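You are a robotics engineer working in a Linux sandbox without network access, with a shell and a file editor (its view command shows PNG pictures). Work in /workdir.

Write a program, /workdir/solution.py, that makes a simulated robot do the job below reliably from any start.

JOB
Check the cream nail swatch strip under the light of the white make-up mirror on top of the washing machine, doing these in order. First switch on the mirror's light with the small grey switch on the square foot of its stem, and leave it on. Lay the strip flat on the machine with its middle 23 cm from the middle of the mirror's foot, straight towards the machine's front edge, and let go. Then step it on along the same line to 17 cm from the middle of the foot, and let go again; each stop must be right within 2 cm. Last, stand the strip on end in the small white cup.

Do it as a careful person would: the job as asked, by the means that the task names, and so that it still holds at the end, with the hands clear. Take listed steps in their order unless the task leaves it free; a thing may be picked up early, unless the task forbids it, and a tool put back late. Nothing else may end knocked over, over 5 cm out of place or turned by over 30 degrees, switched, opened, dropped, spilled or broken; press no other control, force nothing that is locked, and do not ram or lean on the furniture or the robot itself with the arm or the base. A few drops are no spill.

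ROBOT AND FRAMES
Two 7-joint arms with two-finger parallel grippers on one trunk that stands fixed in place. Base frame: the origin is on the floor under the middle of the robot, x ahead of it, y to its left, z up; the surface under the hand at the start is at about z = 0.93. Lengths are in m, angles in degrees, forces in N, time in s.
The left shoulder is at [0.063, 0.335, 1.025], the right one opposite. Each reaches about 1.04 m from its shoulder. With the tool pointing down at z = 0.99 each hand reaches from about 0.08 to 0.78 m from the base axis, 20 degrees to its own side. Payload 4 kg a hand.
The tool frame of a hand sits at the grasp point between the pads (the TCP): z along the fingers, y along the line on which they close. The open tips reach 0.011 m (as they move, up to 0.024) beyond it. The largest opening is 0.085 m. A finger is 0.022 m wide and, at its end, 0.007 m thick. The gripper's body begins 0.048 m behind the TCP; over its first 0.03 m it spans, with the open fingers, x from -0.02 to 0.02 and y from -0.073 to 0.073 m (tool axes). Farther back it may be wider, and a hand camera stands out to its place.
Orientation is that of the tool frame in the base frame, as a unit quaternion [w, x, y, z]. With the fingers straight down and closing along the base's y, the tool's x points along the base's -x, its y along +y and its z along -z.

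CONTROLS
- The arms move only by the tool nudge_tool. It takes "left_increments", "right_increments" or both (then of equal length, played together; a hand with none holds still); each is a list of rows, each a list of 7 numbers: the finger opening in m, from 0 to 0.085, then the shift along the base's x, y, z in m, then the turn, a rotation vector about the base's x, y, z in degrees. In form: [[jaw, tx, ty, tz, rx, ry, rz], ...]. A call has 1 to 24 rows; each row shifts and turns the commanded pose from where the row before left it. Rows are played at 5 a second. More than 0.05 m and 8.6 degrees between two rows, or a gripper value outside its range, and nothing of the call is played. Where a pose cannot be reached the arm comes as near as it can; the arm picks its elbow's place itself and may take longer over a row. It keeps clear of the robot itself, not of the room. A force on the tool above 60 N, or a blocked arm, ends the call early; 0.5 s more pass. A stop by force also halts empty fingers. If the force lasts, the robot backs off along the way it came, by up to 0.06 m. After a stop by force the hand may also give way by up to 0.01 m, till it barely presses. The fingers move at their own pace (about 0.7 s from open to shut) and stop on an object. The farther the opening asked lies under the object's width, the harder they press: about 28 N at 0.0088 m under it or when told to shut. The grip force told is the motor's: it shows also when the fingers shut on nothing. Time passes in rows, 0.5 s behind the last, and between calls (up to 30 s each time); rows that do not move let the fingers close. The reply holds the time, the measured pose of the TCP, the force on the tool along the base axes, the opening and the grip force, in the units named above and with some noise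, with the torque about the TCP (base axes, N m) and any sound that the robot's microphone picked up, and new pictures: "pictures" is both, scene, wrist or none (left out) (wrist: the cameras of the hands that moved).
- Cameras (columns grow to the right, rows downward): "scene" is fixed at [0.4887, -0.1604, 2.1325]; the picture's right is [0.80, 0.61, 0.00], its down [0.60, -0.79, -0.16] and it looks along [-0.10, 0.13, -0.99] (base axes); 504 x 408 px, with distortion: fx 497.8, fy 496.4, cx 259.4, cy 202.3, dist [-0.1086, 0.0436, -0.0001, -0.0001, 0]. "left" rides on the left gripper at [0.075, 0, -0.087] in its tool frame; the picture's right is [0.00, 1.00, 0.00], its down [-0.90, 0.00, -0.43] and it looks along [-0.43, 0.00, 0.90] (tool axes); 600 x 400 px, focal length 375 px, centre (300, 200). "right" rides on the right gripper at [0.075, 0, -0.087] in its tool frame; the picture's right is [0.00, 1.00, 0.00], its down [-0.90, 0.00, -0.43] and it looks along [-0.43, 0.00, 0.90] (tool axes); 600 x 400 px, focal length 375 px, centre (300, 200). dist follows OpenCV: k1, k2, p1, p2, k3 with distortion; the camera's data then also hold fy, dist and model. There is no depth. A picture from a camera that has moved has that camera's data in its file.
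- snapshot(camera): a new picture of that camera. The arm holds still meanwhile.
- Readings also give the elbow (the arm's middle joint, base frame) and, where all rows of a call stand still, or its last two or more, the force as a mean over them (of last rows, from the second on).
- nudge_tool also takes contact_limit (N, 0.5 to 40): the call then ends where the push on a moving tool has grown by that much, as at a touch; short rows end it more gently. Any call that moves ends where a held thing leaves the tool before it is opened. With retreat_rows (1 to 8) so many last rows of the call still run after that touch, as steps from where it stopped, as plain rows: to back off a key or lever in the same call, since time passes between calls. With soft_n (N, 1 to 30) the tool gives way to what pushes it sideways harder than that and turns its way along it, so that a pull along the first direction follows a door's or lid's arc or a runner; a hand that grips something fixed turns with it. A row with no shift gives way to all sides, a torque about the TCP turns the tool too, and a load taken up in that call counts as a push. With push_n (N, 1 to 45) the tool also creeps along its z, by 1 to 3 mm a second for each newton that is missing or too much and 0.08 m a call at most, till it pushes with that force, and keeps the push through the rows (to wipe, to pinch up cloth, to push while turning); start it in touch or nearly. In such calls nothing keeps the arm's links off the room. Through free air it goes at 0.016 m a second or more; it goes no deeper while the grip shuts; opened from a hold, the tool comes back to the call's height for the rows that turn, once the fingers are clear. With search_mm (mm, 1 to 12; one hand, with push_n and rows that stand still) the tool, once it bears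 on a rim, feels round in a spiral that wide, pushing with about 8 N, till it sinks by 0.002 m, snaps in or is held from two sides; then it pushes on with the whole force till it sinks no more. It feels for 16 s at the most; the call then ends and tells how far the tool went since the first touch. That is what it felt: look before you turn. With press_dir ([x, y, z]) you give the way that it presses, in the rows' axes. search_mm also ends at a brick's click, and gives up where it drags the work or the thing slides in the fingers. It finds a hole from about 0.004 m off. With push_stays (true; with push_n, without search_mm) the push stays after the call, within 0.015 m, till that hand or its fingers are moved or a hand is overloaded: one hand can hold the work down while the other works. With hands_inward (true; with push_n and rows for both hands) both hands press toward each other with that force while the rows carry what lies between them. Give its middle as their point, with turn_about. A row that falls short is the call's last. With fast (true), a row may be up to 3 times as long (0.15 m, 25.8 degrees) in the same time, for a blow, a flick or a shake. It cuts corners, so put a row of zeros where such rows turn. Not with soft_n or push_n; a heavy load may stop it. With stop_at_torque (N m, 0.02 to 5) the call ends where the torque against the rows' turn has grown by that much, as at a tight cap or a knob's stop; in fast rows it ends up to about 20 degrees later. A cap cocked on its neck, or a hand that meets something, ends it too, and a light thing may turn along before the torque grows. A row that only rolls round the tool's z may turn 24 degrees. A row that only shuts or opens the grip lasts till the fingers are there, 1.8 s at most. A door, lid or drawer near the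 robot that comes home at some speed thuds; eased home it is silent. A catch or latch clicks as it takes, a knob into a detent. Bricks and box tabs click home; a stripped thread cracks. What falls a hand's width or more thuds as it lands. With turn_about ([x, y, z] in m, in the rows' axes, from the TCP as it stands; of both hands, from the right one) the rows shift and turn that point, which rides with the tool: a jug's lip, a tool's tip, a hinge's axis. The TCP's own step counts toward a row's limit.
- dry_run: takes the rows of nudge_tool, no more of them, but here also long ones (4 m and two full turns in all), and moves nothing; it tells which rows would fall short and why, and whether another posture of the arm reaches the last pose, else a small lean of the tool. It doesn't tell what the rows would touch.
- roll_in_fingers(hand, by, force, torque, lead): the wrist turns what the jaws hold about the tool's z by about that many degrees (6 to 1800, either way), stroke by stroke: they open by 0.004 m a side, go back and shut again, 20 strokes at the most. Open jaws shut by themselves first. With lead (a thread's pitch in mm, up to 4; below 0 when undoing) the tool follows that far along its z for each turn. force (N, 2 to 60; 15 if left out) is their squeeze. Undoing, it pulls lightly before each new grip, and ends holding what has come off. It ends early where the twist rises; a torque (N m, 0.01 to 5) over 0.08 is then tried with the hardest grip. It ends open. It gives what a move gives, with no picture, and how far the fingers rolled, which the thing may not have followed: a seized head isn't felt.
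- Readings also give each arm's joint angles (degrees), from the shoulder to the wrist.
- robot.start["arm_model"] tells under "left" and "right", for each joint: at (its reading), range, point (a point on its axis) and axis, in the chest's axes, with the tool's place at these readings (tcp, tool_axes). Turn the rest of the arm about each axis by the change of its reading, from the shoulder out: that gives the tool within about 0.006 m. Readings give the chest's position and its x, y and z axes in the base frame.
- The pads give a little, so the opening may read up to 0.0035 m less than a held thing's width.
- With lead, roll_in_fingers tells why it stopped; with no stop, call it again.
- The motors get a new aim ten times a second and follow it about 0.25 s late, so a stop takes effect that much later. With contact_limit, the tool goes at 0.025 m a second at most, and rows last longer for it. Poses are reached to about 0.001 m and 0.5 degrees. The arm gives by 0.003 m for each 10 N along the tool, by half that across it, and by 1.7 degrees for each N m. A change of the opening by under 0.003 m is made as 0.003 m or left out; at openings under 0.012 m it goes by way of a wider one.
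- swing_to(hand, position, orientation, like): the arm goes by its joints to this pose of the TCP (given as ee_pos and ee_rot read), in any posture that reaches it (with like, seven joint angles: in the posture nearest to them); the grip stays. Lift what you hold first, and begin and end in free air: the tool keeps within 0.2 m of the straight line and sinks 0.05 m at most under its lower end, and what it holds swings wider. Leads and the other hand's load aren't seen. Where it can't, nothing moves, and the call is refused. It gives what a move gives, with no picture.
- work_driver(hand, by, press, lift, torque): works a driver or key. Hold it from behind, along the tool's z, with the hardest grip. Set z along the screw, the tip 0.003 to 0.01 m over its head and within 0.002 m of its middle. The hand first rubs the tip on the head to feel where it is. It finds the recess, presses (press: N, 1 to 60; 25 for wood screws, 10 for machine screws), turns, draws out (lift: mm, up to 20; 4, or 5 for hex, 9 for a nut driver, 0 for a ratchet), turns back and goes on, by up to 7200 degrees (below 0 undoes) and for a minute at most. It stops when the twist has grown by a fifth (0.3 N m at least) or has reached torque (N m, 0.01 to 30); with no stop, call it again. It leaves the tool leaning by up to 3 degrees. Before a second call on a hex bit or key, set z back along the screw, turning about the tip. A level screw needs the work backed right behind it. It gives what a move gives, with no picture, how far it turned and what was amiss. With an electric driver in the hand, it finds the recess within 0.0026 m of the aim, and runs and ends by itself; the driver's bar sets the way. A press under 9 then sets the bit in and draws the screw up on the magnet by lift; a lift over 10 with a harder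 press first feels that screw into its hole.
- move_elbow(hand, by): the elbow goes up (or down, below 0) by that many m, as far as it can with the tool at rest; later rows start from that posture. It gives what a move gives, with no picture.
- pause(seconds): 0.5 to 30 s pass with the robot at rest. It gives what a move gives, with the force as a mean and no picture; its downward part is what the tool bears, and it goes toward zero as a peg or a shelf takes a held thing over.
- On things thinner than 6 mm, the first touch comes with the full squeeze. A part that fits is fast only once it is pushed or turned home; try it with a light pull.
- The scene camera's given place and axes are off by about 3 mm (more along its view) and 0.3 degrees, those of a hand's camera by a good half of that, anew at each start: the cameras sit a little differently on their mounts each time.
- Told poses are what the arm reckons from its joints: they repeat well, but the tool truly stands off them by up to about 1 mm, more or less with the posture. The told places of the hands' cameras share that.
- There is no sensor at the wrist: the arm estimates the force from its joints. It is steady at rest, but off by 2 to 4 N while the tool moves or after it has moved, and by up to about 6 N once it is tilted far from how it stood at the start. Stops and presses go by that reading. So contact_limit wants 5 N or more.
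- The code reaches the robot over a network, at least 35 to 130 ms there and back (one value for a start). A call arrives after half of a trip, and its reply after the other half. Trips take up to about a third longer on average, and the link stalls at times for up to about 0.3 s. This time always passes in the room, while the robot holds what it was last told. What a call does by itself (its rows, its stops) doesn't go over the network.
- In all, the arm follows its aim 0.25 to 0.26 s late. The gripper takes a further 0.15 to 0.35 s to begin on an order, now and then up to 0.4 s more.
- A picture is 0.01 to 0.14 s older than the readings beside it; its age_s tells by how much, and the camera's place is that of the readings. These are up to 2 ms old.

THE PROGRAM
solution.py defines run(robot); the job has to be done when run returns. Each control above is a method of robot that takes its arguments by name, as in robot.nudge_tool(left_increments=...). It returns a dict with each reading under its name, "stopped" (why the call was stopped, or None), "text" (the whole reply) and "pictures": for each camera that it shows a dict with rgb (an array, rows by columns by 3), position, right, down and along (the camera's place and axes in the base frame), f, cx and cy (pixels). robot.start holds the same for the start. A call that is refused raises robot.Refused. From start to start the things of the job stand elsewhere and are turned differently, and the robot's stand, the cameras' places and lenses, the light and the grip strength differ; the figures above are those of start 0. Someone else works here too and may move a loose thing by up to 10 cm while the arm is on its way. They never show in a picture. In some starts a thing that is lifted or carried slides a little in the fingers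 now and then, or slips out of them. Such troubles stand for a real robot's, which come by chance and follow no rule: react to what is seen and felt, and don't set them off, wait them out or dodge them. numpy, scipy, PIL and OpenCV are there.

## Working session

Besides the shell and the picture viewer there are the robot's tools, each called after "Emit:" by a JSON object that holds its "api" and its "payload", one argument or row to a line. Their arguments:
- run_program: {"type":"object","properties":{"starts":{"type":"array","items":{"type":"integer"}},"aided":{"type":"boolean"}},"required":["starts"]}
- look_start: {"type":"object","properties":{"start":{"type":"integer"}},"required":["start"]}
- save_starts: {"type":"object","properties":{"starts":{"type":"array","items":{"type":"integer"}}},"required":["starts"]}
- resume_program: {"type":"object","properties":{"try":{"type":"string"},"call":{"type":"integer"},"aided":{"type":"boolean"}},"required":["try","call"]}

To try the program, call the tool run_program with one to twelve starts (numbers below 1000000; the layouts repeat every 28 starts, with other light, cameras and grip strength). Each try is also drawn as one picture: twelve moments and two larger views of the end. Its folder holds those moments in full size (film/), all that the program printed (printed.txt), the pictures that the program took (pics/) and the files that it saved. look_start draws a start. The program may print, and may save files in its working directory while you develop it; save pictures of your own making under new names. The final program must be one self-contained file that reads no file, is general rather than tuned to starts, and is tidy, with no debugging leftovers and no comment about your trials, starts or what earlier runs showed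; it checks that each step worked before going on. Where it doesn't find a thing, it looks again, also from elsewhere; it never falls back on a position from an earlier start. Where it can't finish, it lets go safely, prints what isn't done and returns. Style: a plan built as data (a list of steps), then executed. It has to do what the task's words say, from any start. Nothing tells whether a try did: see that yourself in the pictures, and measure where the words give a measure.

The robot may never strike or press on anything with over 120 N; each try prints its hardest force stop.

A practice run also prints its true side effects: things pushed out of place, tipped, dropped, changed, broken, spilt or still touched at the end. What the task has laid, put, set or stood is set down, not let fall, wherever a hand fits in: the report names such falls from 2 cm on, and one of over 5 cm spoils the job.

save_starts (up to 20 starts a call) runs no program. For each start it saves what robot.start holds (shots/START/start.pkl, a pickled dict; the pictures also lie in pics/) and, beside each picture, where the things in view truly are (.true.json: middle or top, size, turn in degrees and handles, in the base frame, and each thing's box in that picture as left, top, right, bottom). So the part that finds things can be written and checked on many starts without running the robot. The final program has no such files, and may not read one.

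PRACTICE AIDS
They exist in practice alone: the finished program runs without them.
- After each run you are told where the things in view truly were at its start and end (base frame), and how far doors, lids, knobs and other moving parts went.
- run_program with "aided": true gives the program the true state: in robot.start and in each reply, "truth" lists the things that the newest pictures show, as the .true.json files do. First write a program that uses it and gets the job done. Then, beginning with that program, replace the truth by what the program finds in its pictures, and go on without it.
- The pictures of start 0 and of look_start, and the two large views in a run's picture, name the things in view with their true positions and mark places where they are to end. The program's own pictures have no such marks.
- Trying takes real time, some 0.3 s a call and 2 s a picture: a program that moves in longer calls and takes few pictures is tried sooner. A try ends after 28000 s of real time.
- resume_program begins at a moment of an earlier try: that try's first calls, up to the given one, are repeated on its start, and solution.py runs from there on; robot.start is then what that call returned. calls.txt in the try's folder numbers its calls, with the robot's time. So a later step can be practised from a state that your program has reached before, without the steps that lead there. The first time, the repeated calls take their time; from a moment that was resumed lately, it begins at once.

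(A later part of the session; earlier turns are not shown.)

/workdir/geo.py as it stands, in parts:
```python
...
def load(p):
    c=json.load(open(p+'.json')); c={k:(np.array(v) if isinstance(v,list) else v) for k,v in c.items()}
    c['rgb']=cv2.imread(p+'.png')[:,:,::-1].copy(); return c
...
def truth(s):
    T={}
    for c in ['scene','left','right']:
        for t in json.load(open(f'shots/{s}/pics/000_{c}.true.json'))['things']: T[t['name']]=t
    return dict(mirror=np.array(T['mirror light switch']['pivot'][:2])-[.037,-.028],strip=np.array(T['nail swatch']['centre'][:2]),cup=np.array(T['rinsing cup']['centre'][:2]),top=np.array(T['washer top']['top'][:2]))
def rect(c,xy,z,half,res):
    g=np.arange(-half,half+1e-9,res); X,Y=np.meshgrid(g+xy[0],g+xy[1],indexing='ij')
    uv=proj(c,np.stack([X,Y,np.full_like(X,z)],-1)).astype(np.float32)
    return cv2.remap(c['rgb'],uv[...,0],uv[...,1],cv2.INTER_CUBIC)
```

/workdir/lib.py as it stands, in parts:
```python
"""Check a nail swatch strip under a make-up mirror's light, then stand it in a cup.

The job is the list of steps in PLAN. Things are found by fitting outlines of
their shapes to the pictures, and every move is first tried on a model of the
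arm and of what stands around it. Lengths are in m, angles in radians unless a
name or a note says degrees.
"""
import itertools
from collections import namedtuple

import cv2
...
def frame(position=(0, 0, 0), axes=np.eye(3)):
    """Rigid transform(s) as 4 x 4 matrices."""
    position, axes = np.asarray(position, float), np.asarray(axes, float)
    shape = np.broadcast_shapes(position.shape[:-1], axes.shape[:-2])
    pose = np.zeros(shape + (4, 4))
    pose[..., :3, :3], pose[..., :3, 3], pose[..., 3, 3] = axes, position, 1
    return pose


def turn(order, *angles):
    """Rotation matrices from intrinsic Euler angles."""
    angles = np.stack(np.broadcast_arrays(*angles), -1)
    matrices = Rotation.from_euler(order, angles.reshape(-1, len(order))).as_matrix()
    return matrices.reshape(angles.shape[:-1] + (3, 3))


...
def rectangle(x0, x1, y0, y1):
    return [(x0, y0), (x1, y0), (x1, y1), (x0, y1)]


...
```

View /workdir/m1.png

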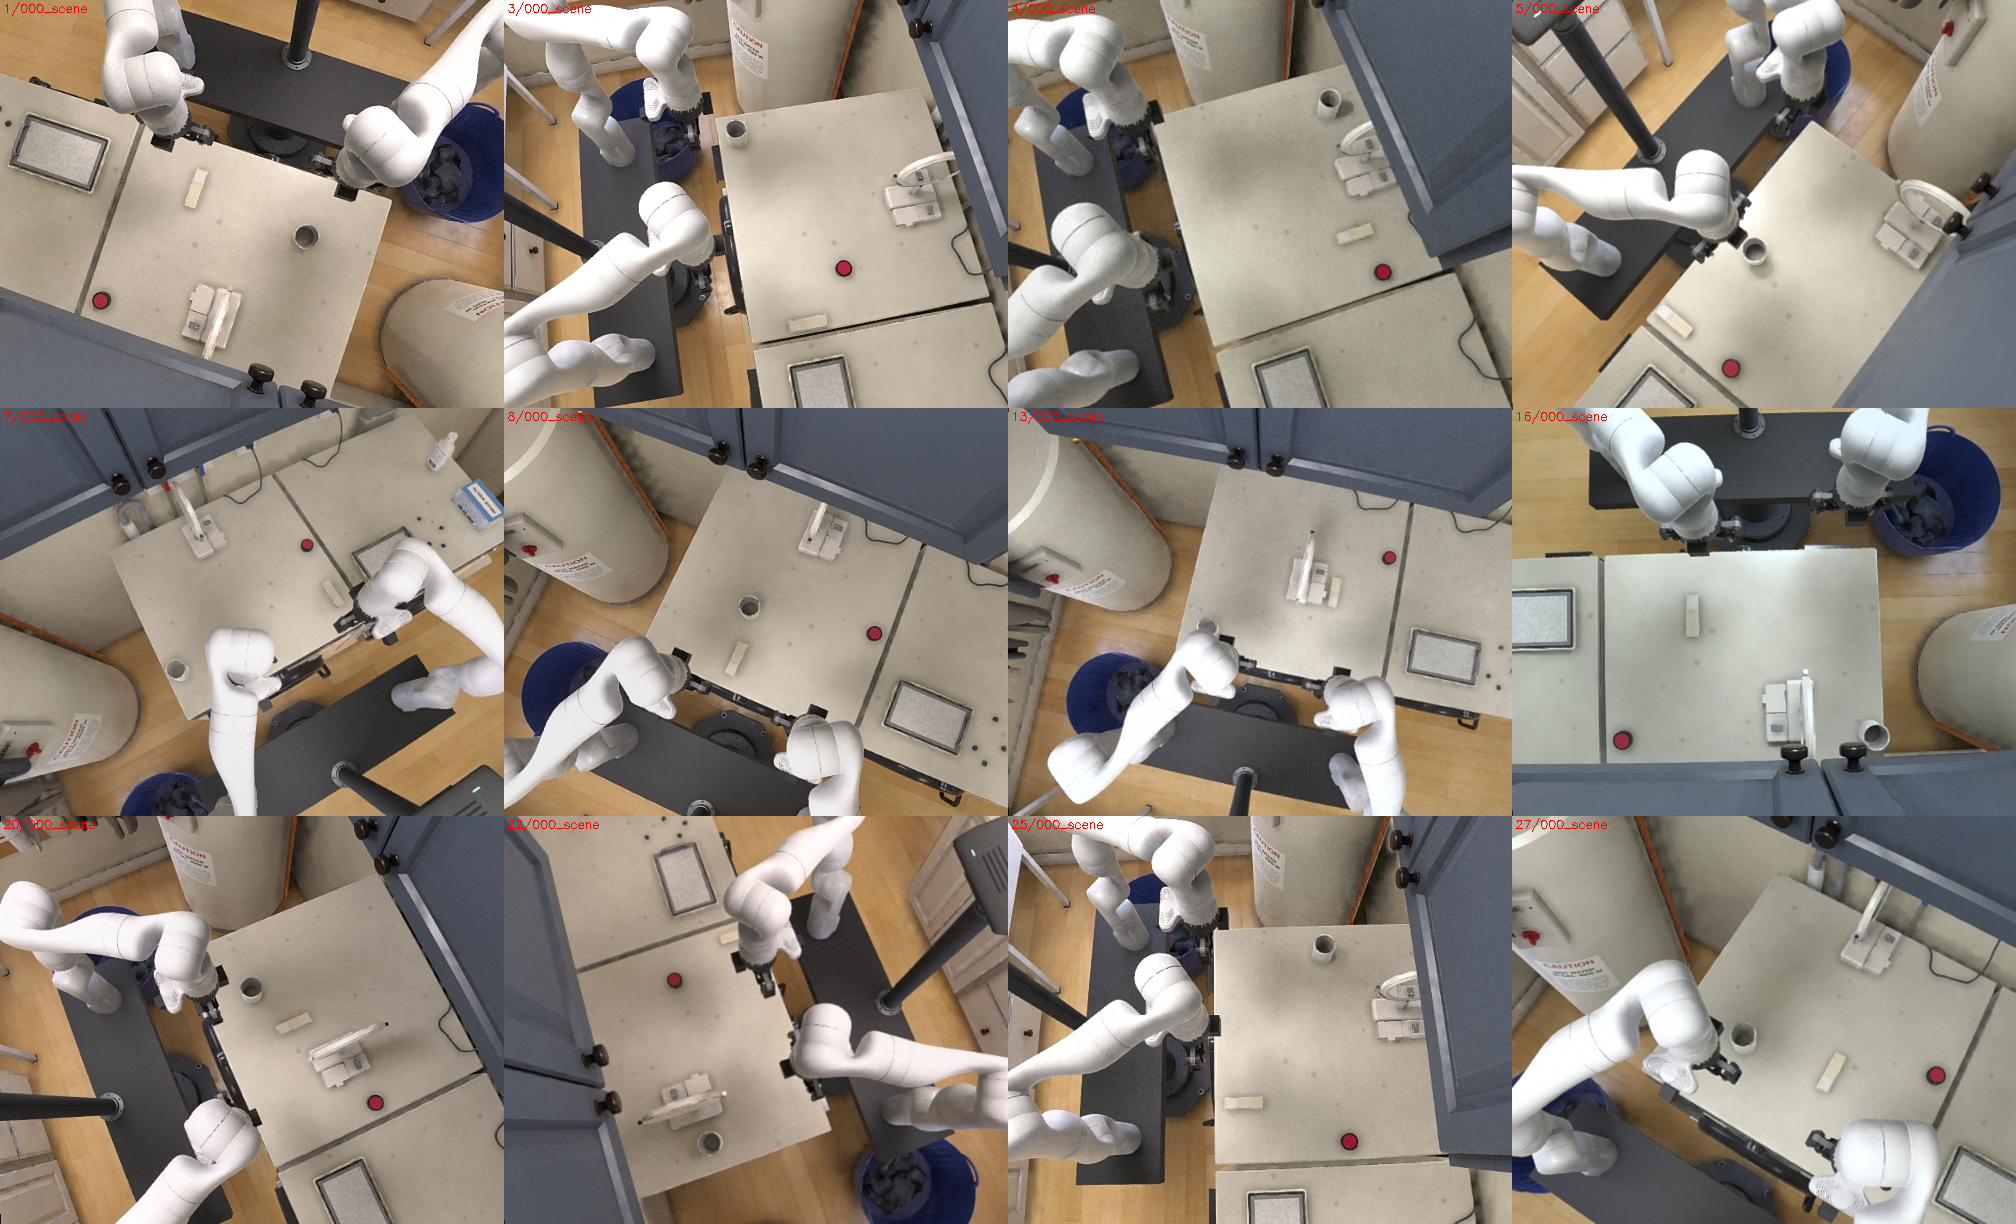

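```bash
cd /workdir; cat > src/1_base.py <<'E'
"""Check a nail swatch strip under a make-up mirror's light, then stand it in a cup.

The job is the list of steps in PLAN. Things are found by fitting outlines of
their shapes to the pictures, and a move is first tried on a model of the arm
and of what stands around it. Lengths are in m and angles in radians.

A place is (x, y, yaw) on the machine's top. A stance is a tool pose given as
(x, y, z, azimuth, lean, roll): the fingers lean from straight down towards the
azimuth, and with no roll the hand's camera is on that side, too.
"""
import itertools
from collections import namedtuple

import cv2
import numpy as np
from scipy import fft, ndimage
from scipy.spatial.transform import Rotation

HANDS = ("left", "right")
UP = np.array([0.0, 0.0, 1.0])
TOP = 0.93                                  # height of the machine's top
STRIP = np.array([0.100, 0.030, 0.012])     # length, width, thickness
CUP_HEIGHT, CUP_RADIUS, CUP_FLOOR = 0.075, 0.030, 0.005
# In the mirror's frame: origin under the middle of the foot, y towards the stem.
ROCKER_ON_END = np.array([0.037, -0.018, 0.032])
HEAD_CENTRE = np.array([0.0, 0.030, 0.200])
WIDE, AROUND_STRIP, SHUT = 0.085, 0.046, 0.0    # finger openings


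class Setback(Exception):
    """Something didn't go as planned; the step may be tried again."""


# ---------------------------------------------------------------- geometry

def frame(position=(0, 0, 0), axes=np.eye(3)):
    """Rigid transform(s) as 4 x 4 matrices."""
    position, axes = np.asarray(position, float), np.asarray(axes, float)
    shape = np.broadcast_shapes(position.shape[:-1], axes.shape[:-2])
    pose = np.zeros(shape + (4, 4))
    pose[..., :3, :3], pose[..., :3, 3], pose[..., 3, 3] = axes, position, 1
    return pose


def columns(*values):
    return np.stack(np.broadcast_arrays(*values), -1).astype(float)


def grid(*axes):
    return np.array(list(itertools.product(*axes)), float)


def turn(order, *angles):
    """Rotation matrices from intrinsic Euler angles."""
    angles = columns(*angles)
    matrices = Rotation.from_euler(order, angles.reshape(-1, len(order))).as_matrix()
    return matrices.reshape(angles.shape[:-1] + (3, 3))


def standing(place):
    """The frame(s) of place(s) on the machine's top."""
    x, y, yaw = np.moveaxis(np.asarray(place, float), -1, 0)
    return frame(columns(x, y, TOP), turn("Z", yaw))


def tool_pose(stance):
    azimuth, lean, roll = np.moveaxis(stance[..., 3:], -1, 0)
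    return frame(stance[..., :3], turn("ZYZ", azimuth, np.pi - lean, np.pi + roll))


def carried(pose, points):
    """Points (m, 3) given in a frame or in n frames, in the base frame."""
    return points @ np.swapaxes(pose[..., :3, :3], -1, -2) + pose[..., None, :3, 3]


def difference(start, goal):
    """Shifts and rotation vectors (n, 6) that lead from n poses to n others."""
    spin = goal[:, :3, :3] @ np.swapaxes(start[:, :3, :3], 1, 2)
    return np.c_[goal[:, :3, 3] - start[:, :3, 3], Rotation.from_matrix(spin).as_rotvec()]


def heading(yaw):
    return columns(np.cos(yaw), np.sin(yaw))


def wrapped(angle, period=2 * np.pi):
    return (angle + period / 2) % period - period / 2


def apart(a, b):
    return float(np.hypot(a[0] - b[0], a[1] - b[1]))


E
cat > src/3_arm.py <<'E'
# ---------------------------------------------------------- the arm's model

def tip_reach(opening):
    """How far the finger tips stand beyond the TCP; they swing on links."""
    return np.sqrt(0.0571 ** 2 - (opening / 2 - 0.005) ** 2) - 0.032


def hand_spheres(opening):
    """Spheres (x, y, z, radius) in the tool frame that cover fingers, hand and wrist."""
    tip, half = tip_reach(opening), opening / 2
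    knuckle = np.array([0, 0.056 + 0.14 * half, -0.06 - 0.55 * half, 0.013])
    side = [(x, half + 0.0035, tip - back, 0.004)
            for x in (-0.0075, 0, 0.0075) for back in np.linspace(0.0035, 0.035, 5)]
    side += [(x, half + 0.007, tip - back, 0.007)
             for x in (-0.004, 0.004) for back in (0.014, 0.024, 0.034)]
    side += [(x, half + 0.011, tip - 0.046, 0.011) for x in (-0.008, 0.008)]
    side += list(np.linspace((0, half + 0.024, tip - 0.048, 0.013), knuckle, 4))
    side += [(0, half + 0.006, tip - 0.06, 0.02), (0, 0.014, -0.072, 0.024)]
    side += [(-0.047, 0.01, z, 0.017) for z in (-0.084, -0.108)] + [(0.055, 0.03, -0.158, 0.024)]
    middle = [(0, 0, z, 0.042) for z in np.arange(-0.11, -0.3, -0.03)]
    middle += [(0.08, 0, -0.097, 0.022), (0.056, 0, -0.115, 0.014), (0.06, 0, -0.158, 0.024)]
    return np.vstack([side, np.multiply(side, (1, -1, 1, 1)), middle])


STRIP_SPHERES = grid(np.linspace(-0.045, 0.045, 7), (-0.01, 0.01), [0.006], [0.006])


class Arm:
    """One arm's kinematics. Its methods take n postures (n, 7) at once."""

    def __init__(self, start, hand):
        model = start["arm_model"][hand]
        chest = frame(start["chest position"], np.transpose(start["chest axes"]))
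        self.rest = np.radians(model["at"])
        self.limits = np.radians(model["range"])
        self.points = carried(chest, np.array(model["point"]))
        self.axes = np.array(model["axis"]) @ chest[:3, :3].T
        self.axes /= np.linalg.norm(self.axes, axis=1, keepdims=True)
        tool_axes = Rotation.from_matrix(np.transpose(model["tool_axes"])).as_matrix()
        self.tool = chest @ frame(model["tcp"], tool_axes)

    def forward(self, postures):
        """The tool's poses, then a point on and the direction of each joint's axis."""
        axes, origin, points, directions = np.eye(3), np.zeros((len(postures), 3)), [], []
        for point, axis, angle in zip(self.points, self.axes, (postures - self.rest).T):
            cross, angle = np.cross(np.eye(3), axis), angle[:, None, None]
            points.append(axes @ point + origin)
            axes = axes @ (np.eye(3) + np.sin(angle) * cross + (1 - np.cos(angle)) * (cross @ cross))
            directions.append(axes @ axis)
            origin = points[-1] - axes @ point
        return frame(origin, axes) @ self.tool, np.stack(points, 1), np.stack(directions, 1)

    def follow(self, postures, goals):
        """The postures that reach nearby poses with the least motion, and what they miss by."""
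        scale = np.array([1, 1, 1, 0.3, 0.3, 0.3])
        for _ in range(3):
            tools, points, axes = self.forward(postures)
            miss = scale * difference(tools, goals)
            effect = scale * np.dstack([np.cross(axes, tools[:, None, :3, 3] - points), axes])
            damped = np.swapaxes(effect, 1, 2) @ effect + 1e-4 * np.eye(6)
            postures = postures + (effect @ np.linalg.solve(damped, miss[..., None]))[..., 0]
        return postures, np.linalg.norm(miss, axis=1)

    def spheres(self, postures, opening, held=None):
        """Centres (n, m, 3) and radii (m) of spheres on the arm and on a strip held so."""
        tools, points, _ = self.forward(postures)
        hand = hand_spheres(opening)
        centres = [carried(tools, hand[:, :3])]
        centres += [np.linspace(points[:, a], points[:, a + 2], 7, axis=1)[:, 1:] for a in (1, 3)]
        radii = [hand[:, 3], np.full(12, 0.06)]
        if held is not None:
            centres.append(carried(tools @ held, STRIP_SPHERES[:, :3]))
            radii.append(STRIP_SPHERES[:, 3])
        return np.concatenate(centres, 1), np.concatenate(radii)


E
cat > src/4_plan.py <<'E'
# ---------------------------------------------------------------- planning

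# A box in a thing's frame whose upright edges may be rounded, and the gaps to it
# that a move needs and that it would like.
Solid = namedtuple("Solid", "pose half rounding need wish")


def block(x0, x1, y0, y1, z0, z1, need, wish):
    low, high = np.array([x0, y0, z0]), np.array([x1, y1, z1])
    return Solid(frame((low + high) / 2), (high - low) / 2, 0.0, need, wish)


def drum(pose, radius, half_height, need, wish):
    return Solid(pose, np.array([radius, radius, half_height]), radius, need, wish)


# The machine's frame has its origin at the middle of the top's front edge, x to the back.
SOLIDS = {
    "machine": [block(-0.04, 0.7, -1.0, 0.33, -1.0, -0.002, 0.0, 0.001),
                block(0.33, 0.7, -1.0, 1.0, 0.52, 1.2, 0.015, 0.05),      # wall cabinet
                block(0.64, 0.8, -1.0, 1.0, 0.0, 0.6, 0.0, 0.03),         # wall
                block(-1.0, 0.7, 0.68, 1.0, -1.0, 1.2, 0.01, 0.06)],      # heater and side wall
    "mirror": [block(-0.065, 0.065, -0.053, 0.061, 0.0, 0.027, 0.001, 0.006),
               block(-0.040, -0.020, -0.061, -0.05, 0.0, 0.027, 0.001, 0.006),
               drum(frame((0, 0.03, 0.07)), 0.008, 0.05, 0.005, 0.02),
               drum(frame(HEAD_CENTRE, turn("X", np.pi / 2)), 0.107, 0.012, 0.008, 0.04)],
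    "cup": [drum(frame(UP * CUP_HEIGHT / 2), CUP_RADIUS, CUP_HEIGHT / 2, 0.005, 0.03)],
    "pot": [drum(frame(UP * 0.009), 0.022, 0.009, 0.002, 0.015)],
}
POLE = drum(frame((-0.03, 0, 1.3)), 0.05, 0.5, 0.03, 0.08)

# A stretch of a route: where it ends, the fingers' opening, the frame of a held strip
# in the tool's, whether it may bend, and the thing that it is meant to enter.
Leg = namedtuple("Leg", "goal opening held bends enters", defaults=(None, False, None))
BENDS = np.array([(0, 0, 0), (0, 0, 0.05), (0, 0, 0.12), (-0.1, 0, 0.05), (-0.2, 0, 0.05),
                  (0, 0.12, 0.03), (0, -0.12, 0.03)])


def gaps(solid, centres, radii):
    """The gap between a solid and the nearest of each row of spheres."""
    local = (centres - np.float32(solid.pose[:3, 3])) @ np.float32(solid.pose[:3, :3])
    beyond = np.abs(local) - np.float32(solid.half - [solid.rounding, solid.rounding, 0])
    x, y, z = np.moveaxis(np.maximum(beyond, 0), -1, 0)
    side = np.maximum(np.sqrt(x * x + y * y) - np.float32(solid.rounding), 0)
    return (np.sqrt(side * side + z * z) - np.float32(radii)).min(-1)


def crowding(gap, need, wish):
    """A cost that is 0 from the gap wished for on, and endless under the one needed."""
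    return np.where(gap < need, np.inf, np.maximum((wish - gap) / (wish - need), 0) ** 2)


def path(start, goal, bend, shift, spin):
    """Stances from start to goal in steps of that size at most, bulging by bend."""
    change = np.abs(goal - start)
    count = max(np.max(np.linalg.norm(change[..., :3], axis=-1)
                       + 4 * np.linalg.norm(bend, axis=-1)) / shift,
                np.max(np.hypot(change[..., 3] + change[..., 5], change[..., 4])) / spin)
    share = np.linspace(0, 1, int(count) + 2).reshape((-1,) + (1,) * np.ndim(goal))
    stances = start + share * (goal - start)
    stances[..., :3] += 4 * share * (1 - share) * bend
    return stances


def try_leg(arm, solids, postures, starts, leg):
    """For n ways to go a leg: the costs, the postures at the end and the best bends."""
    bends = BENDS if leg.bends else BENDS[:1]
    ways = np.repeat(np.arange(len(postures)), len(bends))
    bends = np.tile(bends, (len(postures), 1))
    held = None if leg.held is None else leg.held[ways]
    solids = [solid for name, solid in solids if name != leg.enters]
    posture, cost = postures[ways], 2 * np.linalg.norm(bends, axis=1)
    spaces, slacks = [], []
    for pose in tool_pose(path(starts[ways], leg.goal[ways], bends, 0.05, 0.2)):
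        previous, (posture, miss) = posture, arm.follow(posture, pose)
        stride = np.abs(posture - previous).max(1)
        cost += np.where(miss < 0.003, 0.1 * stride + 5 * np.maximum(stride - 0.25, 0), np.inf)
        centres, radii = arm.spheres(posture, leg.opening, held)
        centres = np.float32(centres)
        spaces.append([gaps(solid, centres, radii) for solid in solids])
        slacks.append(np.minimum(posture - arm.limits[:, 0], arm.limits[:, 1] - posture).min(1))
    # A leg that begins in a tight spot may leave it.
    for solid, gap in zip(solids, np.moveaxis(spaces, 1, 0)):
        cost += crowding(gap[1:].min(0), np.minimum(solid.need, gap[0] - 0.001), solid.wish)
    cost += crowding(np.min(slacks[1:], 0), np.minimum(0.06, slacks[0] - 0.01), 0.4)
    best = np.arange(0, len(ways), len(ways) // len(postures))
    best = best + cost.reshape(len(postures), -1).argmin(1)
    return cost[best], posture[best], bends[best]


def try_route(arm, solids, posture, stance, legs, costs):
    """Add to the costs of n options what their legs cost from this posture and stance."""
    costs = costs.copy()
    postures, stances = np.tile(posture, (len(costs), 1)), np.tile(stance, (len(costs), 1))
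    for leg in legs:
        live = np.flatnonzero(np.isfinite(costs))
        if not len(live):
            break
        # Options that have been alike so far are tried once.
        _, unlike, copies = np.unique(np.c_[postures, leg.goal][live].round(5), axis=0,
                                      return_index=True, return_inverse=True)
        tried = live[unlike]
        part = leg._replace(goal=leg.goal[tried], held=None if leg.held is None else leg.held[tried])
        cost, ends, _ = try_leg(arm, solids, postures[tried], stances[tried], part)
        costs[live] += cost[copies.ravel()]
        postures[live], stances = ends[copies.ravel()], leg.goal
    return costs


def tips_at(point, azimuth, lean, opening):
    """The stance(s) with the lowest edge of the finger tips at a point."""
    stance = columns(*np.moveaxis(point, -1, 0), azimuth, lean, 0)
    edge = columns(-0.011 * np.sign(lean), 0, tip_reach(opening))
    stance[..., :3] -= (tool_pose(stance)[..., :3, :3] @ edge[..., None])[..., 0]
    return stance


def moved(stance, up=0.0, back=0.0, aside=0.0):
    """The stance(s) raised, drawn back along the fingers and shifted along their closing line."""
    axes = tool_pose(stance)[..., :3, :3]
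    stance = stance.copy()
    stance[..., :3] += up * UP - back * axes[..., 2] + aside * axes[..., 1]
    return stance


def hover(stance):
    """From where the hand's camera sees the place of a stance well."""
    return moved(stance, up=0.04, back=0.075)


def grasp(strip, azimuth, lean, along):
    """The stance(s) that pinch the lying strip by its sides, that far along it."""
    azimuth = azimuth + wrapped(strip[2], np.pi)
    spot = strip[:2] + np.asarray(along)[..., None] * heading(azimuth)
    stance = tips_at(columns(*spot.T, TOP + 0.0015), azimuth, lean, STRIP[1])
    return stance, np.linalg.inv(tool_pose(stance)) @ standing(columns(*strip[:2], azimuth))


def press_route(places, options):
    azimuth, lean = options.T
    spot = carried(standing(places["mirror"]), ROCKER_ON_END[None])[0]
    touch = tips_at(spot, azimuth, lean, SHUT)
    return [Leg(hover(touch), WIDE, bends=True), Leg(moved(touch, 0.008), SHUT), Leg(touch, SHUT)]


def lay_route(places, options):
    azimuth, lean, along, final_azimuth = options.T
    take, held = grasp(places["strip"], azimuth, lean, along)
    put, _ = grasp(places["goal"], final_azimuth, lean, along)
    return [Leg(hover(take), WIDE, bends=True), Leg(moved(take, 0.03), AROUND_STRIP),
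            Leg(take, AROUND_STRIP), Leg(moved(take, 0.03), STRIP[1], held),
            Leg(moved(put, 0.03), STRIP[1], held, bends=True), Leg(put, AROUND_STRIP),
            Leg(hover(put), WIDE)]


def in_cup(cup, held, azimuth, roll):
    """The stance(s) at which a held strip stands on the cup's floor."""
    lean = np.pi / 2 - np.arctan2(held[..., 2, 0], held[..., 0, 0])
    stance = columns(cup[0], cup[1], TOP + CUP_FLOOR, azimuth, lean, roll)
    lower_end = carried(tool_pose(stance) @ held, STRIP[None] * [0.5, 0, 0.5])[..., 0, :]
    stance[..., :3] += stance[..., :3] - lower_end
    return stance


def cup_route(places, options):
    azimuth, lean, along, final_azimuth, roll = options.T
    take, held = grasp(places["strip"], azimuth, lean, along)
    put = in_cup(places["cup"], held, final_azimuth, roll)
    return [Leg(hover(take), WIDE, bends=True), Leg(moved(take, 0.03), AROUND_STRIP),
            Leg(take, AROUND_STRIP), Leg(moved(take, 0.03), STRIP[1], held),
            Leg(moved(put, 0.1), STRIP[1], held, bends=True),
            Leg(put, AROUND_STRIP, enters="cup"), Leg(hover(put), WIDE, enters="cup")]


HALF_TURNS = np.radians([0, -180, 180])
PRESS_OPTIONS = np.radians(grid(range(-150, 151, 15), (20, 30, 40, 50, 60)))
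LAY_OPTIONS = grid(HALF_TURNS, np.radians([-15, 0, 15, 30]), (0, -0.02, 0.02), HALF_TURNS)
CUP_OPTIONS = grid(HALF_TURNS, np.radians([35, 42, 50]), [-0.039],
                   np.radians(range(-120, 121, 20)), HALF_TURNS[1:])


E
cat > p1.py <<'E'
import sys,pickle,time
from lib import *
from geo import truth
import json
np.set_printoptions(precision=2,suppress=True,linewidth=200)
def world(s):
    T=truth(s); P=dict(machine=np.r_[T['top']-[.315,0],0],mirror=np.r_[T['mirror'],0],strip=np.r_[T['strip'],0],cup=np.r_[T['cup'],0]); return P
def solids(P): return [(n,s._replace(pose=standing(P[n])@s.pose)) for n in SOLIDS if n in P for s in SOLIDS[n]]+[('pole',POLE)]
st=pickle.load(open('shots/0/start.pkl','rb')); A={h:Arm(st,h) for h in HANDS}
def stance_of(arm,q):
    T=arm.forward(q[None])[0][0]; a,b,c=Rotation.from_matrix(T[:3,:3]).as_euler('ZYZ'); return np.r_[T[:3,3],a,np.pi-b,wrapped(c-np.pi)]
def reach(arm,q,S):
    S0=stance_of(arm,q); q=q[None]
    for p in tool_pose(path(S0,S,np.zeros(3),.02,.1)): q,m=arm.follow(q,p[None])
    return q[0]
def evaluate(park,layouts,verbose=True):
    tot=[]
    for s in layouts:
        P=world(s); S=solids(P); line=f'{s:2d}'; row=[]
        for name,route,opts,mod in (('press',press_route,PRESS_OPTIONS,{}),('lay',lay_route,LAY_OPTIONS,dict(goal=P['mirror']-[.23,0,0])),
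              ('step',lay_route,LAY_OPTIONS,dict(strip=P['mirror']-[.23,0,0],goal=P['mirror']-[.17,0,0])),('cup',cup_route,CUP_OPTIONS,dict(strip=P['mirror']-[.17,0,0]))):
            t=time.time(); legs=route({**P,**mod},opts); R={}
            for h in HANDS: R[h]=try_route(A[h],S,park[h],stance_of(A[h],park[h]),legs,np.zeros(len(opts)))
            h=min(R,key=lambda h:R[h].min()); i=R[h].argmin(); row.append(R[h][i])
            line+=f' | {name} {h[0]} {R["left"].min():.2f}/{R["right"].min():.2f} n{np.isfinite(R[h]).sum()} {opts[i]} {time.time()-t:.0f}s'
        if verbose: print(line,flush=True)
        tot.append(row)
    return np.array(tot)
if __name__=='__main__':
    park={}
    for h,sg in(('left',1),('right',-1)):
        q=reach(A[h],np.radians([10,15,0,80,0,70,-10]),np.r_[.33,sg*.42,1.15,np.radians([-sg*10,15,0])]); park[h]=q
        print(h,np.degrees(q),stance_of(A[h],q),A[h].forward(q[None])[1][0,3])
    evaluate(park,range(int(sys.argv[1]),int(sys.argv[2])))
E
cat src/1_base.py src/3_arm.py src/4_plan.py > lib.py; export OMP_NUM_THREADS=1; timeout 500 python p1.py 0 4
```

```text
left [ -5.56 -14.5   16.13 101.07  -3.88  80.1   31.9 ] [ 0.33  0.42  1.15 -0.17  0.26  0.  ] [-0.04  0.33  1.43]
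right [ -5.57 -14.49  16.14 101.05  -3.88  80.09  31.92] [ 0.33 -0.42  1.15  0.17  0.26 -0.  ] [-0.04 -0.33  1.43]
 0 | press r inf/0.14 n13 [1.05 0.87] 1s | lay l 0.22/0.24 n29 [-3.14 -0.26  0.02 -3.14] 1s | step l 0.23/0.27 n9 [-3.14 -0.26  0.02 -3.14] 1s | cup r 0.83/0.72 n7 [ 0.    0.61 -0.04  0.   -3.14] 1s
 1 | press r 2.71/0.14 n12 [1.05 0.87] 1s | lay l 0.24/0.25 n20 [-3.14 -0.26  0.02 -3.14] 1s | step r 0.25/0.25 n9 [ 3.14 -0.26  0.02  3.14] 1s | cup r 0.77/0.53 n24 [ 0.    0.61 -0.04  1.75  3.14] 1s
 2 | press r 1.16/0.14 n13 [1.05 0.87] 1s | lay r 4.14/0.35 n20 [0.   0.26 0.02 0.  ] 1s | step r 0.95/0.94 n7 [3.14 0.   0.02 3.14] 1s | cup l inf/inf n0 [ 0.    0.61 -0.04 -2.09 -3.14] 0s
 3 | press r inf/0.24 n3 [0.79 1.05] 1s | lay r inf/0.21 n9 [ 0.    0.26 -0.02  0.  ] 1s | step r 0.27/0.22 n6 [ 0.    0.52 -0.02  0.  ] 1s | cup r 0.58/0.47 n26 [ 0.    0.61 -0.04  1.75  3.14] 1s
```

```bash
cd /workdir; cat > p2.py <<'E'
from p1 import *
def swivel(arm,q,dy):
    """move the elbow along the self-motion until its y is dy beyond the shoulder"""
    q=q[None].copy(); T=arm.forward(q)[0]
    for _ in range(400):
        tools,points,axes=arm.forward(q); J=np.dstack([np.cross(axes,tools[:,None,:3,3]-points),axes])[0].T
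        n=np.linalg.svd(J)[2][-1]; e=points[0,3,1]; e2=arm.forward(q+1e-3*n)[1][0,3,1]; g=(e2-e)/1e-3
        if abs(dy-e)<.002: break
        q=q+n*np.clip((dy-e)/g,-.03,.03); q,_=arm.follow(q,T)
    return q[0]
if __name__=='__main__':
  for ey in map(float,sys.argv[1:]):
    for S in ([.33,.42,1.15,-10,15,0],[.36,.45,1.2,-30,35,0]):
        q=reach(A['left'],np.radians([10,15,0,80,0,70,-10]),np.r_[S[:3],np.radians(S[3:])])
        q=swivel(A['left'],q,ey)
        R=evaluate({'left':q,'right':q},range(0,28,2),False)
        print(ey,S,np.degrees(q),A['left'].forward(q[None])[1][0,3],'inf',np.isinf(R).sum(0),'mean',np.minimum(R,3).mean(0),flush=True)
E
export OMP_NUM_THREADS=1; (timeout 570 python p2.py .25 .42 .54 > o1.txt &  timeout 570 python p2.py .33 .48 > o2.txt; wait); cat o1.txt o2.txt
```

```text
0.25 [0.33, 0.42, 1.15, -10, 15, 0] [-53.89 -13.71 -17.36 100.16 -15.03  82.69  47.21] [-0.    0.25  1.43] inf [ 0  0  0 10] mean [0.16 0.31 0.34 2.35]
0.25 [0.36, 0.45, 1.2, -30, 35, 0] [-108.04  -10.36  -41.01   94.9   -41.73   96.5    94.19] [0.08 0.25 1.44] inf [ 0  0  0 10] mean [0.2  0.41 0.49 2.52]
0.42 [0.33, 0.42, 1.15, -10, 15, 0] [ 33.98 -21.59  38.44 101.61   9.72  80.89  13.85] [-0.06  0.42  1.42] inf [0 0 0 1] mean [0.21 0.26 0.35 0.78]
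0.42 [0.36, 0.45, 1.2, -30, 35, 0] [ 29.71 -24.2   53.24  97.21  -8.98  76.58  55.11] [-0.08  0.42  1.41] inf [0 0 0 1] mean [0.2  0.3  0.39 0.97]
0.54 [0.33, 0.42, 1.15, -10, 15, 0] [ 63.65 -33.87  44.28 101.72  25.88  88.02  -8.9 ] [-0.04  0.54  1.38] inf [0 0 0 1] mean [0.45 0.43 0.42 0.79]
0.54 [0.36, 0.45, 1.2, -30, 35, 0] [ 52.27 -38.76  50.29  97.13  12.74  77.07  30.16] [-0.09  0.54  1.36] inf [0 0 0 1] mean [0.52 0.32 0.43 0.81]
0.33 [0.33, 0.42, 1.15, -10, 15, 0] [ -3.06 -14.74  17.8  101.11  -3.21  80.04  31.02] [-0.05  0.33  1.43] inf [0 0 0 1] mean [0.16 0.27 0.33 0.92]
0.33 [0.36, 0.45, 1.2, -30, 35, 0] [ -4.76 -12.56  38.54  96.93 -25.77  82.79  74.32] [-0.03  0.33  1.44] inf [0 0 0 3] mean [0.14 0.31 0.32 1.89]
0.48 [0.33, 0.42, 1.15, -10, 15, 0] [ 49.84 -27.28  43.22 101.71  17.76  83.46   2.83] [-0.06  0.48  1.4 ] inf [0 0 0 1] mean [0.36 0.31 0.38 0.76]
0.48 [0.36, 0.45, 1.2, -30, 35, 0] [ 41.92 -31.54  53.02  97.2    1.87  75.66  42.69] [-0.1   0.48  1.39] inf [0 0 0 1] mean [0.39 0.29 0.44 0.86]
```

```bash
cd /workdir; cut -c1-150 runs/004_start0/printed.txt | grep -A1 -E '^(go|swing)' | sed -e 's/F \[.*//' | awk 'NR<=200' | paste - - | sed -E 's/ +/ /g' | cut -c1-220 | sed -n '1,12p;18,45p'
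```

```text
swing [25, 5, 0, 80, 0, 90, -30] right None [0.4013, -0.1693, 1.1634] [27.0, 4.9, 2.2, 80.1, -0.2, 89.9, -29.7] 9.7 	 pred None []
swing [30, 5, 0, 80, 0, 90, -30] left None [0.3853, 0.1405, 1.163] [33.3, 4.9, 3.9, 80.2, -0.5, 90.0, -29.6] 19.0 	 pred None []
go [ 0.36 -0.2 1.15] right None [0.3593, -0.2005, 1.1497] [25.5, 1.5, 2.5, 86.0, -0.1, 92.4, -23.3] 20.1 	 pred [ 25.7 1.7 2.6 85.8 -0.1 92.6 -23.1] []
go [0.36 0.12 1.2 ] left None [0.3611, 0.12, 1.2004] [30.2, -10.9, 8.7, 95.3, -17.3, 72.1, 40.6] 22.5 	 pred [ 34.8 -11.3 12.1 95.6 -16.2 71.7 39.4] []
go [0.36 0.06 1.2 ] left None [0.36, 0.0602, 1.2001] [33.0, -1.3, 32.3, 107.8, -60.3, 80.8, 104.2] 24.2 	 pred [ 34. -1.2 33.5 107.9 -60.5 81.1 104.4] []
go [ 0.36 -0.2 1.15] right None [0.3597, -0.2002, 1.1497] [25.6, 1.8, 2.4, 85.7, 0.0, 92.7, -22.9] 25.5 	 pred [ 25.5 1.7 2.5 85.8 -0.1 92.6 -23.1] []
go [ 0.36 -0.2 1.15] right None [0.3598, -0.2006, 1.1498] [25.9, 1.7, 3.0, 85.8, -0.2, 92.6, -68.1] 27.3 	 pred [ 26.4 1.7 3.4 85.8 -0.1 92.6 -68.1] []
go [ 0.36 -0.2 1.15] right None [0.3601, -0.1994, 1.1497] [26.4, 1.6, 3.3, 85.9, -0.1, 92.4, -113.0] 29.1 	 pred [ 2.68e+01 1.60e+00 3.80e+00 8.58e+01 -1.00e-01 9.26e+01 -1.13e+02] []
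go [ 0.36 -0.2 1.15] right None [0.3601, -0.1994, 1.1497] [26.4, 1.6, 3.3, 85.8, -0.2, 92.4, -113.0] 30.4 	 pred [ 2.640e+01 1.600e+00 3.300e+00 8.580e+01 -1.000e-01 9.260e+01
--	go [ 0.36 -0.2 1.15] right None [0.3598, -0.2007, 1.1501] [26.5, 1.5, 3.2, 86.0, 0.3, 92.4, -113.6] 31.7 
 pred [ 2.640e+01 1.600e+00 3.300e+00 8.580e+01 -1.000e-01 9.260e+01	--
go [0.33 0.35 1.2 ] left None [0.329, 0.3508, 1.1997] [-9.3, -23.6, 0.0, 100.9, -4.0, 77.7, 9.0] 34.8 	 pred [ -7.9 -23.3 0.4 100.6 -3.4 77.9 8.2] []
 pred [ 17.9 19.8 0.1 98. -0. 62.3 -17.8] []	go [ 0.46 -0.2 0.94] right stopped in row 9 (right hand): the force on the tool changed by as much as was asked; the commanded pose now lies on the 
 pred [ 17.8 21.5 0. 100.6 -0. 57.9 -17.8] []	--
go [ 0.46 -0.2 0.98] right None [0.4598, -0.2001, 0.9801] [18.1, 18.6, 0.0, 96.6, 0.4, 64.5, -17.9] 47.0 	 pred [ 17.8 18.9 0. 96.3 -0. 64.9 -17.8] []
go [ 0.46 -0.2 0.965] right None [0.4598, -0.2002, 0.9647] [17.7, 19.9, 0.0, 97.9, -0.1, 62.4, -17.8] 48.2 	 pred [ 17.8 19.8 0. 98. -0. 62.3 -17.8] []
go [ 0.46 -0.2 0.94] right stopped in row 8 (right hand): the force on the tool changed by as much as was asked; the commanded pose now lies on the 	 pred [ 17.8 21.5 -0. 100.6 0. 57.9 -17.8] []
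--	go [ 0.46 -0.2 0.98] right None [0.4594, -0.2009, 0.9798] [17.9, 18.7, 0.0, 96.5, 0.3, 64.6, -17.8] 51.2 
 pred [ 17.8 18.9 -0. 96.3 0. 64.9 -17.8] []	go [ 0.46 -0.2 0.965] right None [0.4601, -0.2001, 0.9645] [43.7, 5.9, 9.5, 139.3, 99.4, 22.8, -126.9] 54.2 
 pred [ 47.4 5.9 13. 139.7 101.1 23. -128.8] []	go [ 0.46 -0.2 0.94] right stopped in row 8 (right hand): the force on the tool changed by as much as was asked; the commanded pose now lies on the 
 pred [ 41.7 10.7 7.2 142.1 116. 25.4 -145.3] []	--
go [ 0.46 -0.2 0.98] right None [0.4598, -0.1998, 0.9794] [44.1, 3.4, 9.4, 137.5, 89.2, 23.1, -115.7] 57.3 	 pred [ 45.1 3.5 10.3 138. 91.4 23.4 -118.2] []
go [ 0.46 -0.2 0.965] right None [0.4605, -0.2002, 0.9653] [43.5, 5.8, 9.2, 139.6, 101.3, 22.9, -128.7] 58.6 	 pred [ 44. 6. 9.4 139.6 100.9 23.4 -128.6] []
go [ 0.46 -0.2 0.94] right stopped in row 8 (right hand): the force on the tool changed by as much as was asked; the commanded pose now lies on the 	 pred [ 41.7 10.7 7.1 142.1 116. 25.4 -145.3] []
--	go [ 0.46 -0.2 0.98] right None [0.4599, -0.1995, 0.9794] [44.3, 3.7, 9.0, 138.0, 91.4, 23.9, -118.2] 61.6 
 pred [ 45. 3.5 10.1 138. 91.4 23.4 -118.2] []	go [ 0.46 -0.2 1.08] right None [0.4597, -0.1999, 1.08] [86.6, -23.8, 59.8, 121.7, 22.6, 32.3, -1.6] 64.8 
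 pred [ 77.8 -19. 56.9 121.8 8.4 30.1 12.4] []	go [ 0.6416 -0.1429 1.0761] right None [0.6415, -0.143, 1.0762] [144.4, -30.1, 113.7, 93.6, 28.2, 35.6, -0.1] 66.4 
 pred [144.9 -29. 115.5 94.1 26. 34.2 1.5] []	go [ 0.6943 -0.106 0.9995] right None [0.6942, -0.106, 0.9996] [159.5, -38.4, 128.0, 91.1, 38.2, 26.5, -7.9] 67.7 
 pred [159.6 -38.5 128.2 90.7 37. 27. -6.9] []	go [ 0.6943 -0.106 0.9755] right stopped in row 13 (right hand): the force on the tool changed by as much as was asked; the commanded pose now lies 
 pred [160.8 -39.8 130.5 92.7 39.6 23.4 -9.2] [('heard', 'click')]	--
go [ 0.6943 -0.106 0.9995] right None [0.6944, -0.108, 0.9985] [158.9, -39.0, 127.0, 90.6, 38.2, 27.5, -7.8] 71.8 	 pred [159.3 -38.8 127.4 90.7 38.2 27.3 -7.9] []
go [ 0.6416 -0.1429 1.0761] right None [0.6417, -0.1423, 1.0759] [143.9, -30.4, 112.5, 94.2, 30.5, 35.1, -2.3] 73.1 	 pred [143.9 -30.2 112.9 94.2 29.6 35. -1.4] []
go [ 0.36 -0.2 1.15] right None [0.3601, -0.2006, 1.1509] [79.6, -17.9, 27.8, 105.2, 28.8, 75.7, -55.5] 75.9 	 pred [ 81.3 -18. 29. 105.2 29.1 76. -55.8] []
```

```bash
cd /workdir; export OMP_NUM_THREADS=1; python - <<'E'
import pickle,json,numpy as np,cv2
from geo import *
tiles=[]
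for s in (1,3,8,13,16,20,25,27):
    c=load(f'shots/{s}/pics/000_scene'); T=truth(s)
    im=np.ascontiguousarray(rect(c,T['top'],.93,.42,.002)[:,:,::-1])
    cv2.rectangle(im,(210-160,210-158),(210+160,210+158),(0,255,0))
    # cabinet edge
    e=c['position']; X=T['top'][0]+.06; xs=e[0]+(X-e[0])*(e[2]-.93)/(e[2]-1.45); r=int(210+(xs-T['top'][0])/.002)
    cv2.line(im,(0,r),(420,r),(0,0,255)); tiles.append(im)
cv2.imwrite('m1.png',np.vstack([np.hstack(tiles[:4]),np.hstack(tiles[4:])]))
print([t for t in json.load(open('shots/0/pics/000_scene.true.json'))['things']])
E
```

```text
[{'name': 'mirror light switch', 'centre': [0.7, -0.114, 0.958], 'moves': 'turns', 'axis': [-1.0, 0.0, 0.0], 'pivot': [0.7, -0.113, 0.954], 'now': -0.0, 'shut_open': [0.0, 24.0], 'box': [339, 314, 351, 326]}, {'name': 'nail swatch', 'centre': [0.368, -0.072, 0.937], 'size': [0.03, 0.1, 0.014], 'yaw': 90.0, 'tilt': 0, 'foot_top_z': [0.93, 0.944], 'box': [224, 204, 263, 238]}, {'name': 'washer top', 'top': [0.625, -0.025, 0.93], 'size': [0.64, 0.63], 'yaw': -90.0}, {'name': 'rinsing cup', 'centre': [0.507, 0.134, 0.968], 'size': [0.06, 0.058, 0.075], 'yaw': 37.0, 'tilt': 0, 'foot_top_z': [0.93, 1.005], 'box': [328, 171, 357, 200]}, {'name': 'make-up mirror head', 'centre': [0.663, -0.055, 1.13], 'handles': [[0.663, -0.055, 1.218]], 'moves': 'turns', 'axis': [-1.0, 0.0, 0.0], 'pivot': [0.663, -0.055, 1.13], 'now': 0.0, 'shut_open': [0.0, 60.0], 'box': [324, 261, 403, 322]}, {'name': 'washer soap drawer', 'centre': [0.377, 0.191, 0.85], 'handles': [[0.272, 0.195, 0.831]], 'moves': 'slides', 'axis': [-1.0, 0.0, 0.0], 'now': 0.0, 'shut_open': [0.0, 0.2], 'box': [263, 126, 276, 145]}, {'name': 'washer power button', 'centre': [0.294, -0.205, 0.84], 'handles': [[0.292, -0.205, 0.84]], 'moves': 'slides',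 'axis': [1.0, 0.0, 0.0], 'now': -0.0, 'shut_open': [0.0, 0.002]}, {'name': 'gel polish pot', 'centre': [0.57, -0.283, 0.939], 'size': [0.044, 0.044, 0.018], 'yaw': 0.0, 'tilt': 0, 'foot_top_z': [0.93, 0.948], 'box': [247, 334, 266, 354]}, {'name': 'washer program dial', 'centre': [0.286, -0.02, 0.856], 'handles': [[0.284, -0.02, 0.856]], 'moves': 'turns', 'axis': [1.0, 0.0, 0.0], 'pivot': [0.296, -0.02, 0.856], 'now': -0.0, 'shut_open': [0.0, 315.0], 'box': [224, 181, 237, 194]}, {'name': 'make-up mirror lid', 'centre': [0.633, -0.117, 0.956], 'handles': [[0.633, -0.142, 0.956]], 'moves': 'turns', 'axis': [-1.0, 0.0, 0.0], 'pivot': [0.663, -0.093, 0.956], 'now': -0.0, 'shut_open': [0.0, 92.0], 'box': [305, 287, 338, 318]}, {'name': 'washer start button', 'centre': [0.294, -0.31, 0.84], 'handles': [[0.292, -0.31, 0.84]], 'moves': 'slides', 'axis': [1.0, 0.0, 0.0], 'now': -0.0, 'shut_open': [0.0, 0.002]}, {'name': 'make-up mirror', 'centre': [0.663, -0.081, 1.03], 'size': [0.21, 0.112, 0.201], 'yaw': 0.0, 'tilt': 0, 'foot_top_z': [0.93, 1.131], 'box': [304, 258, 404, 336]}]
```

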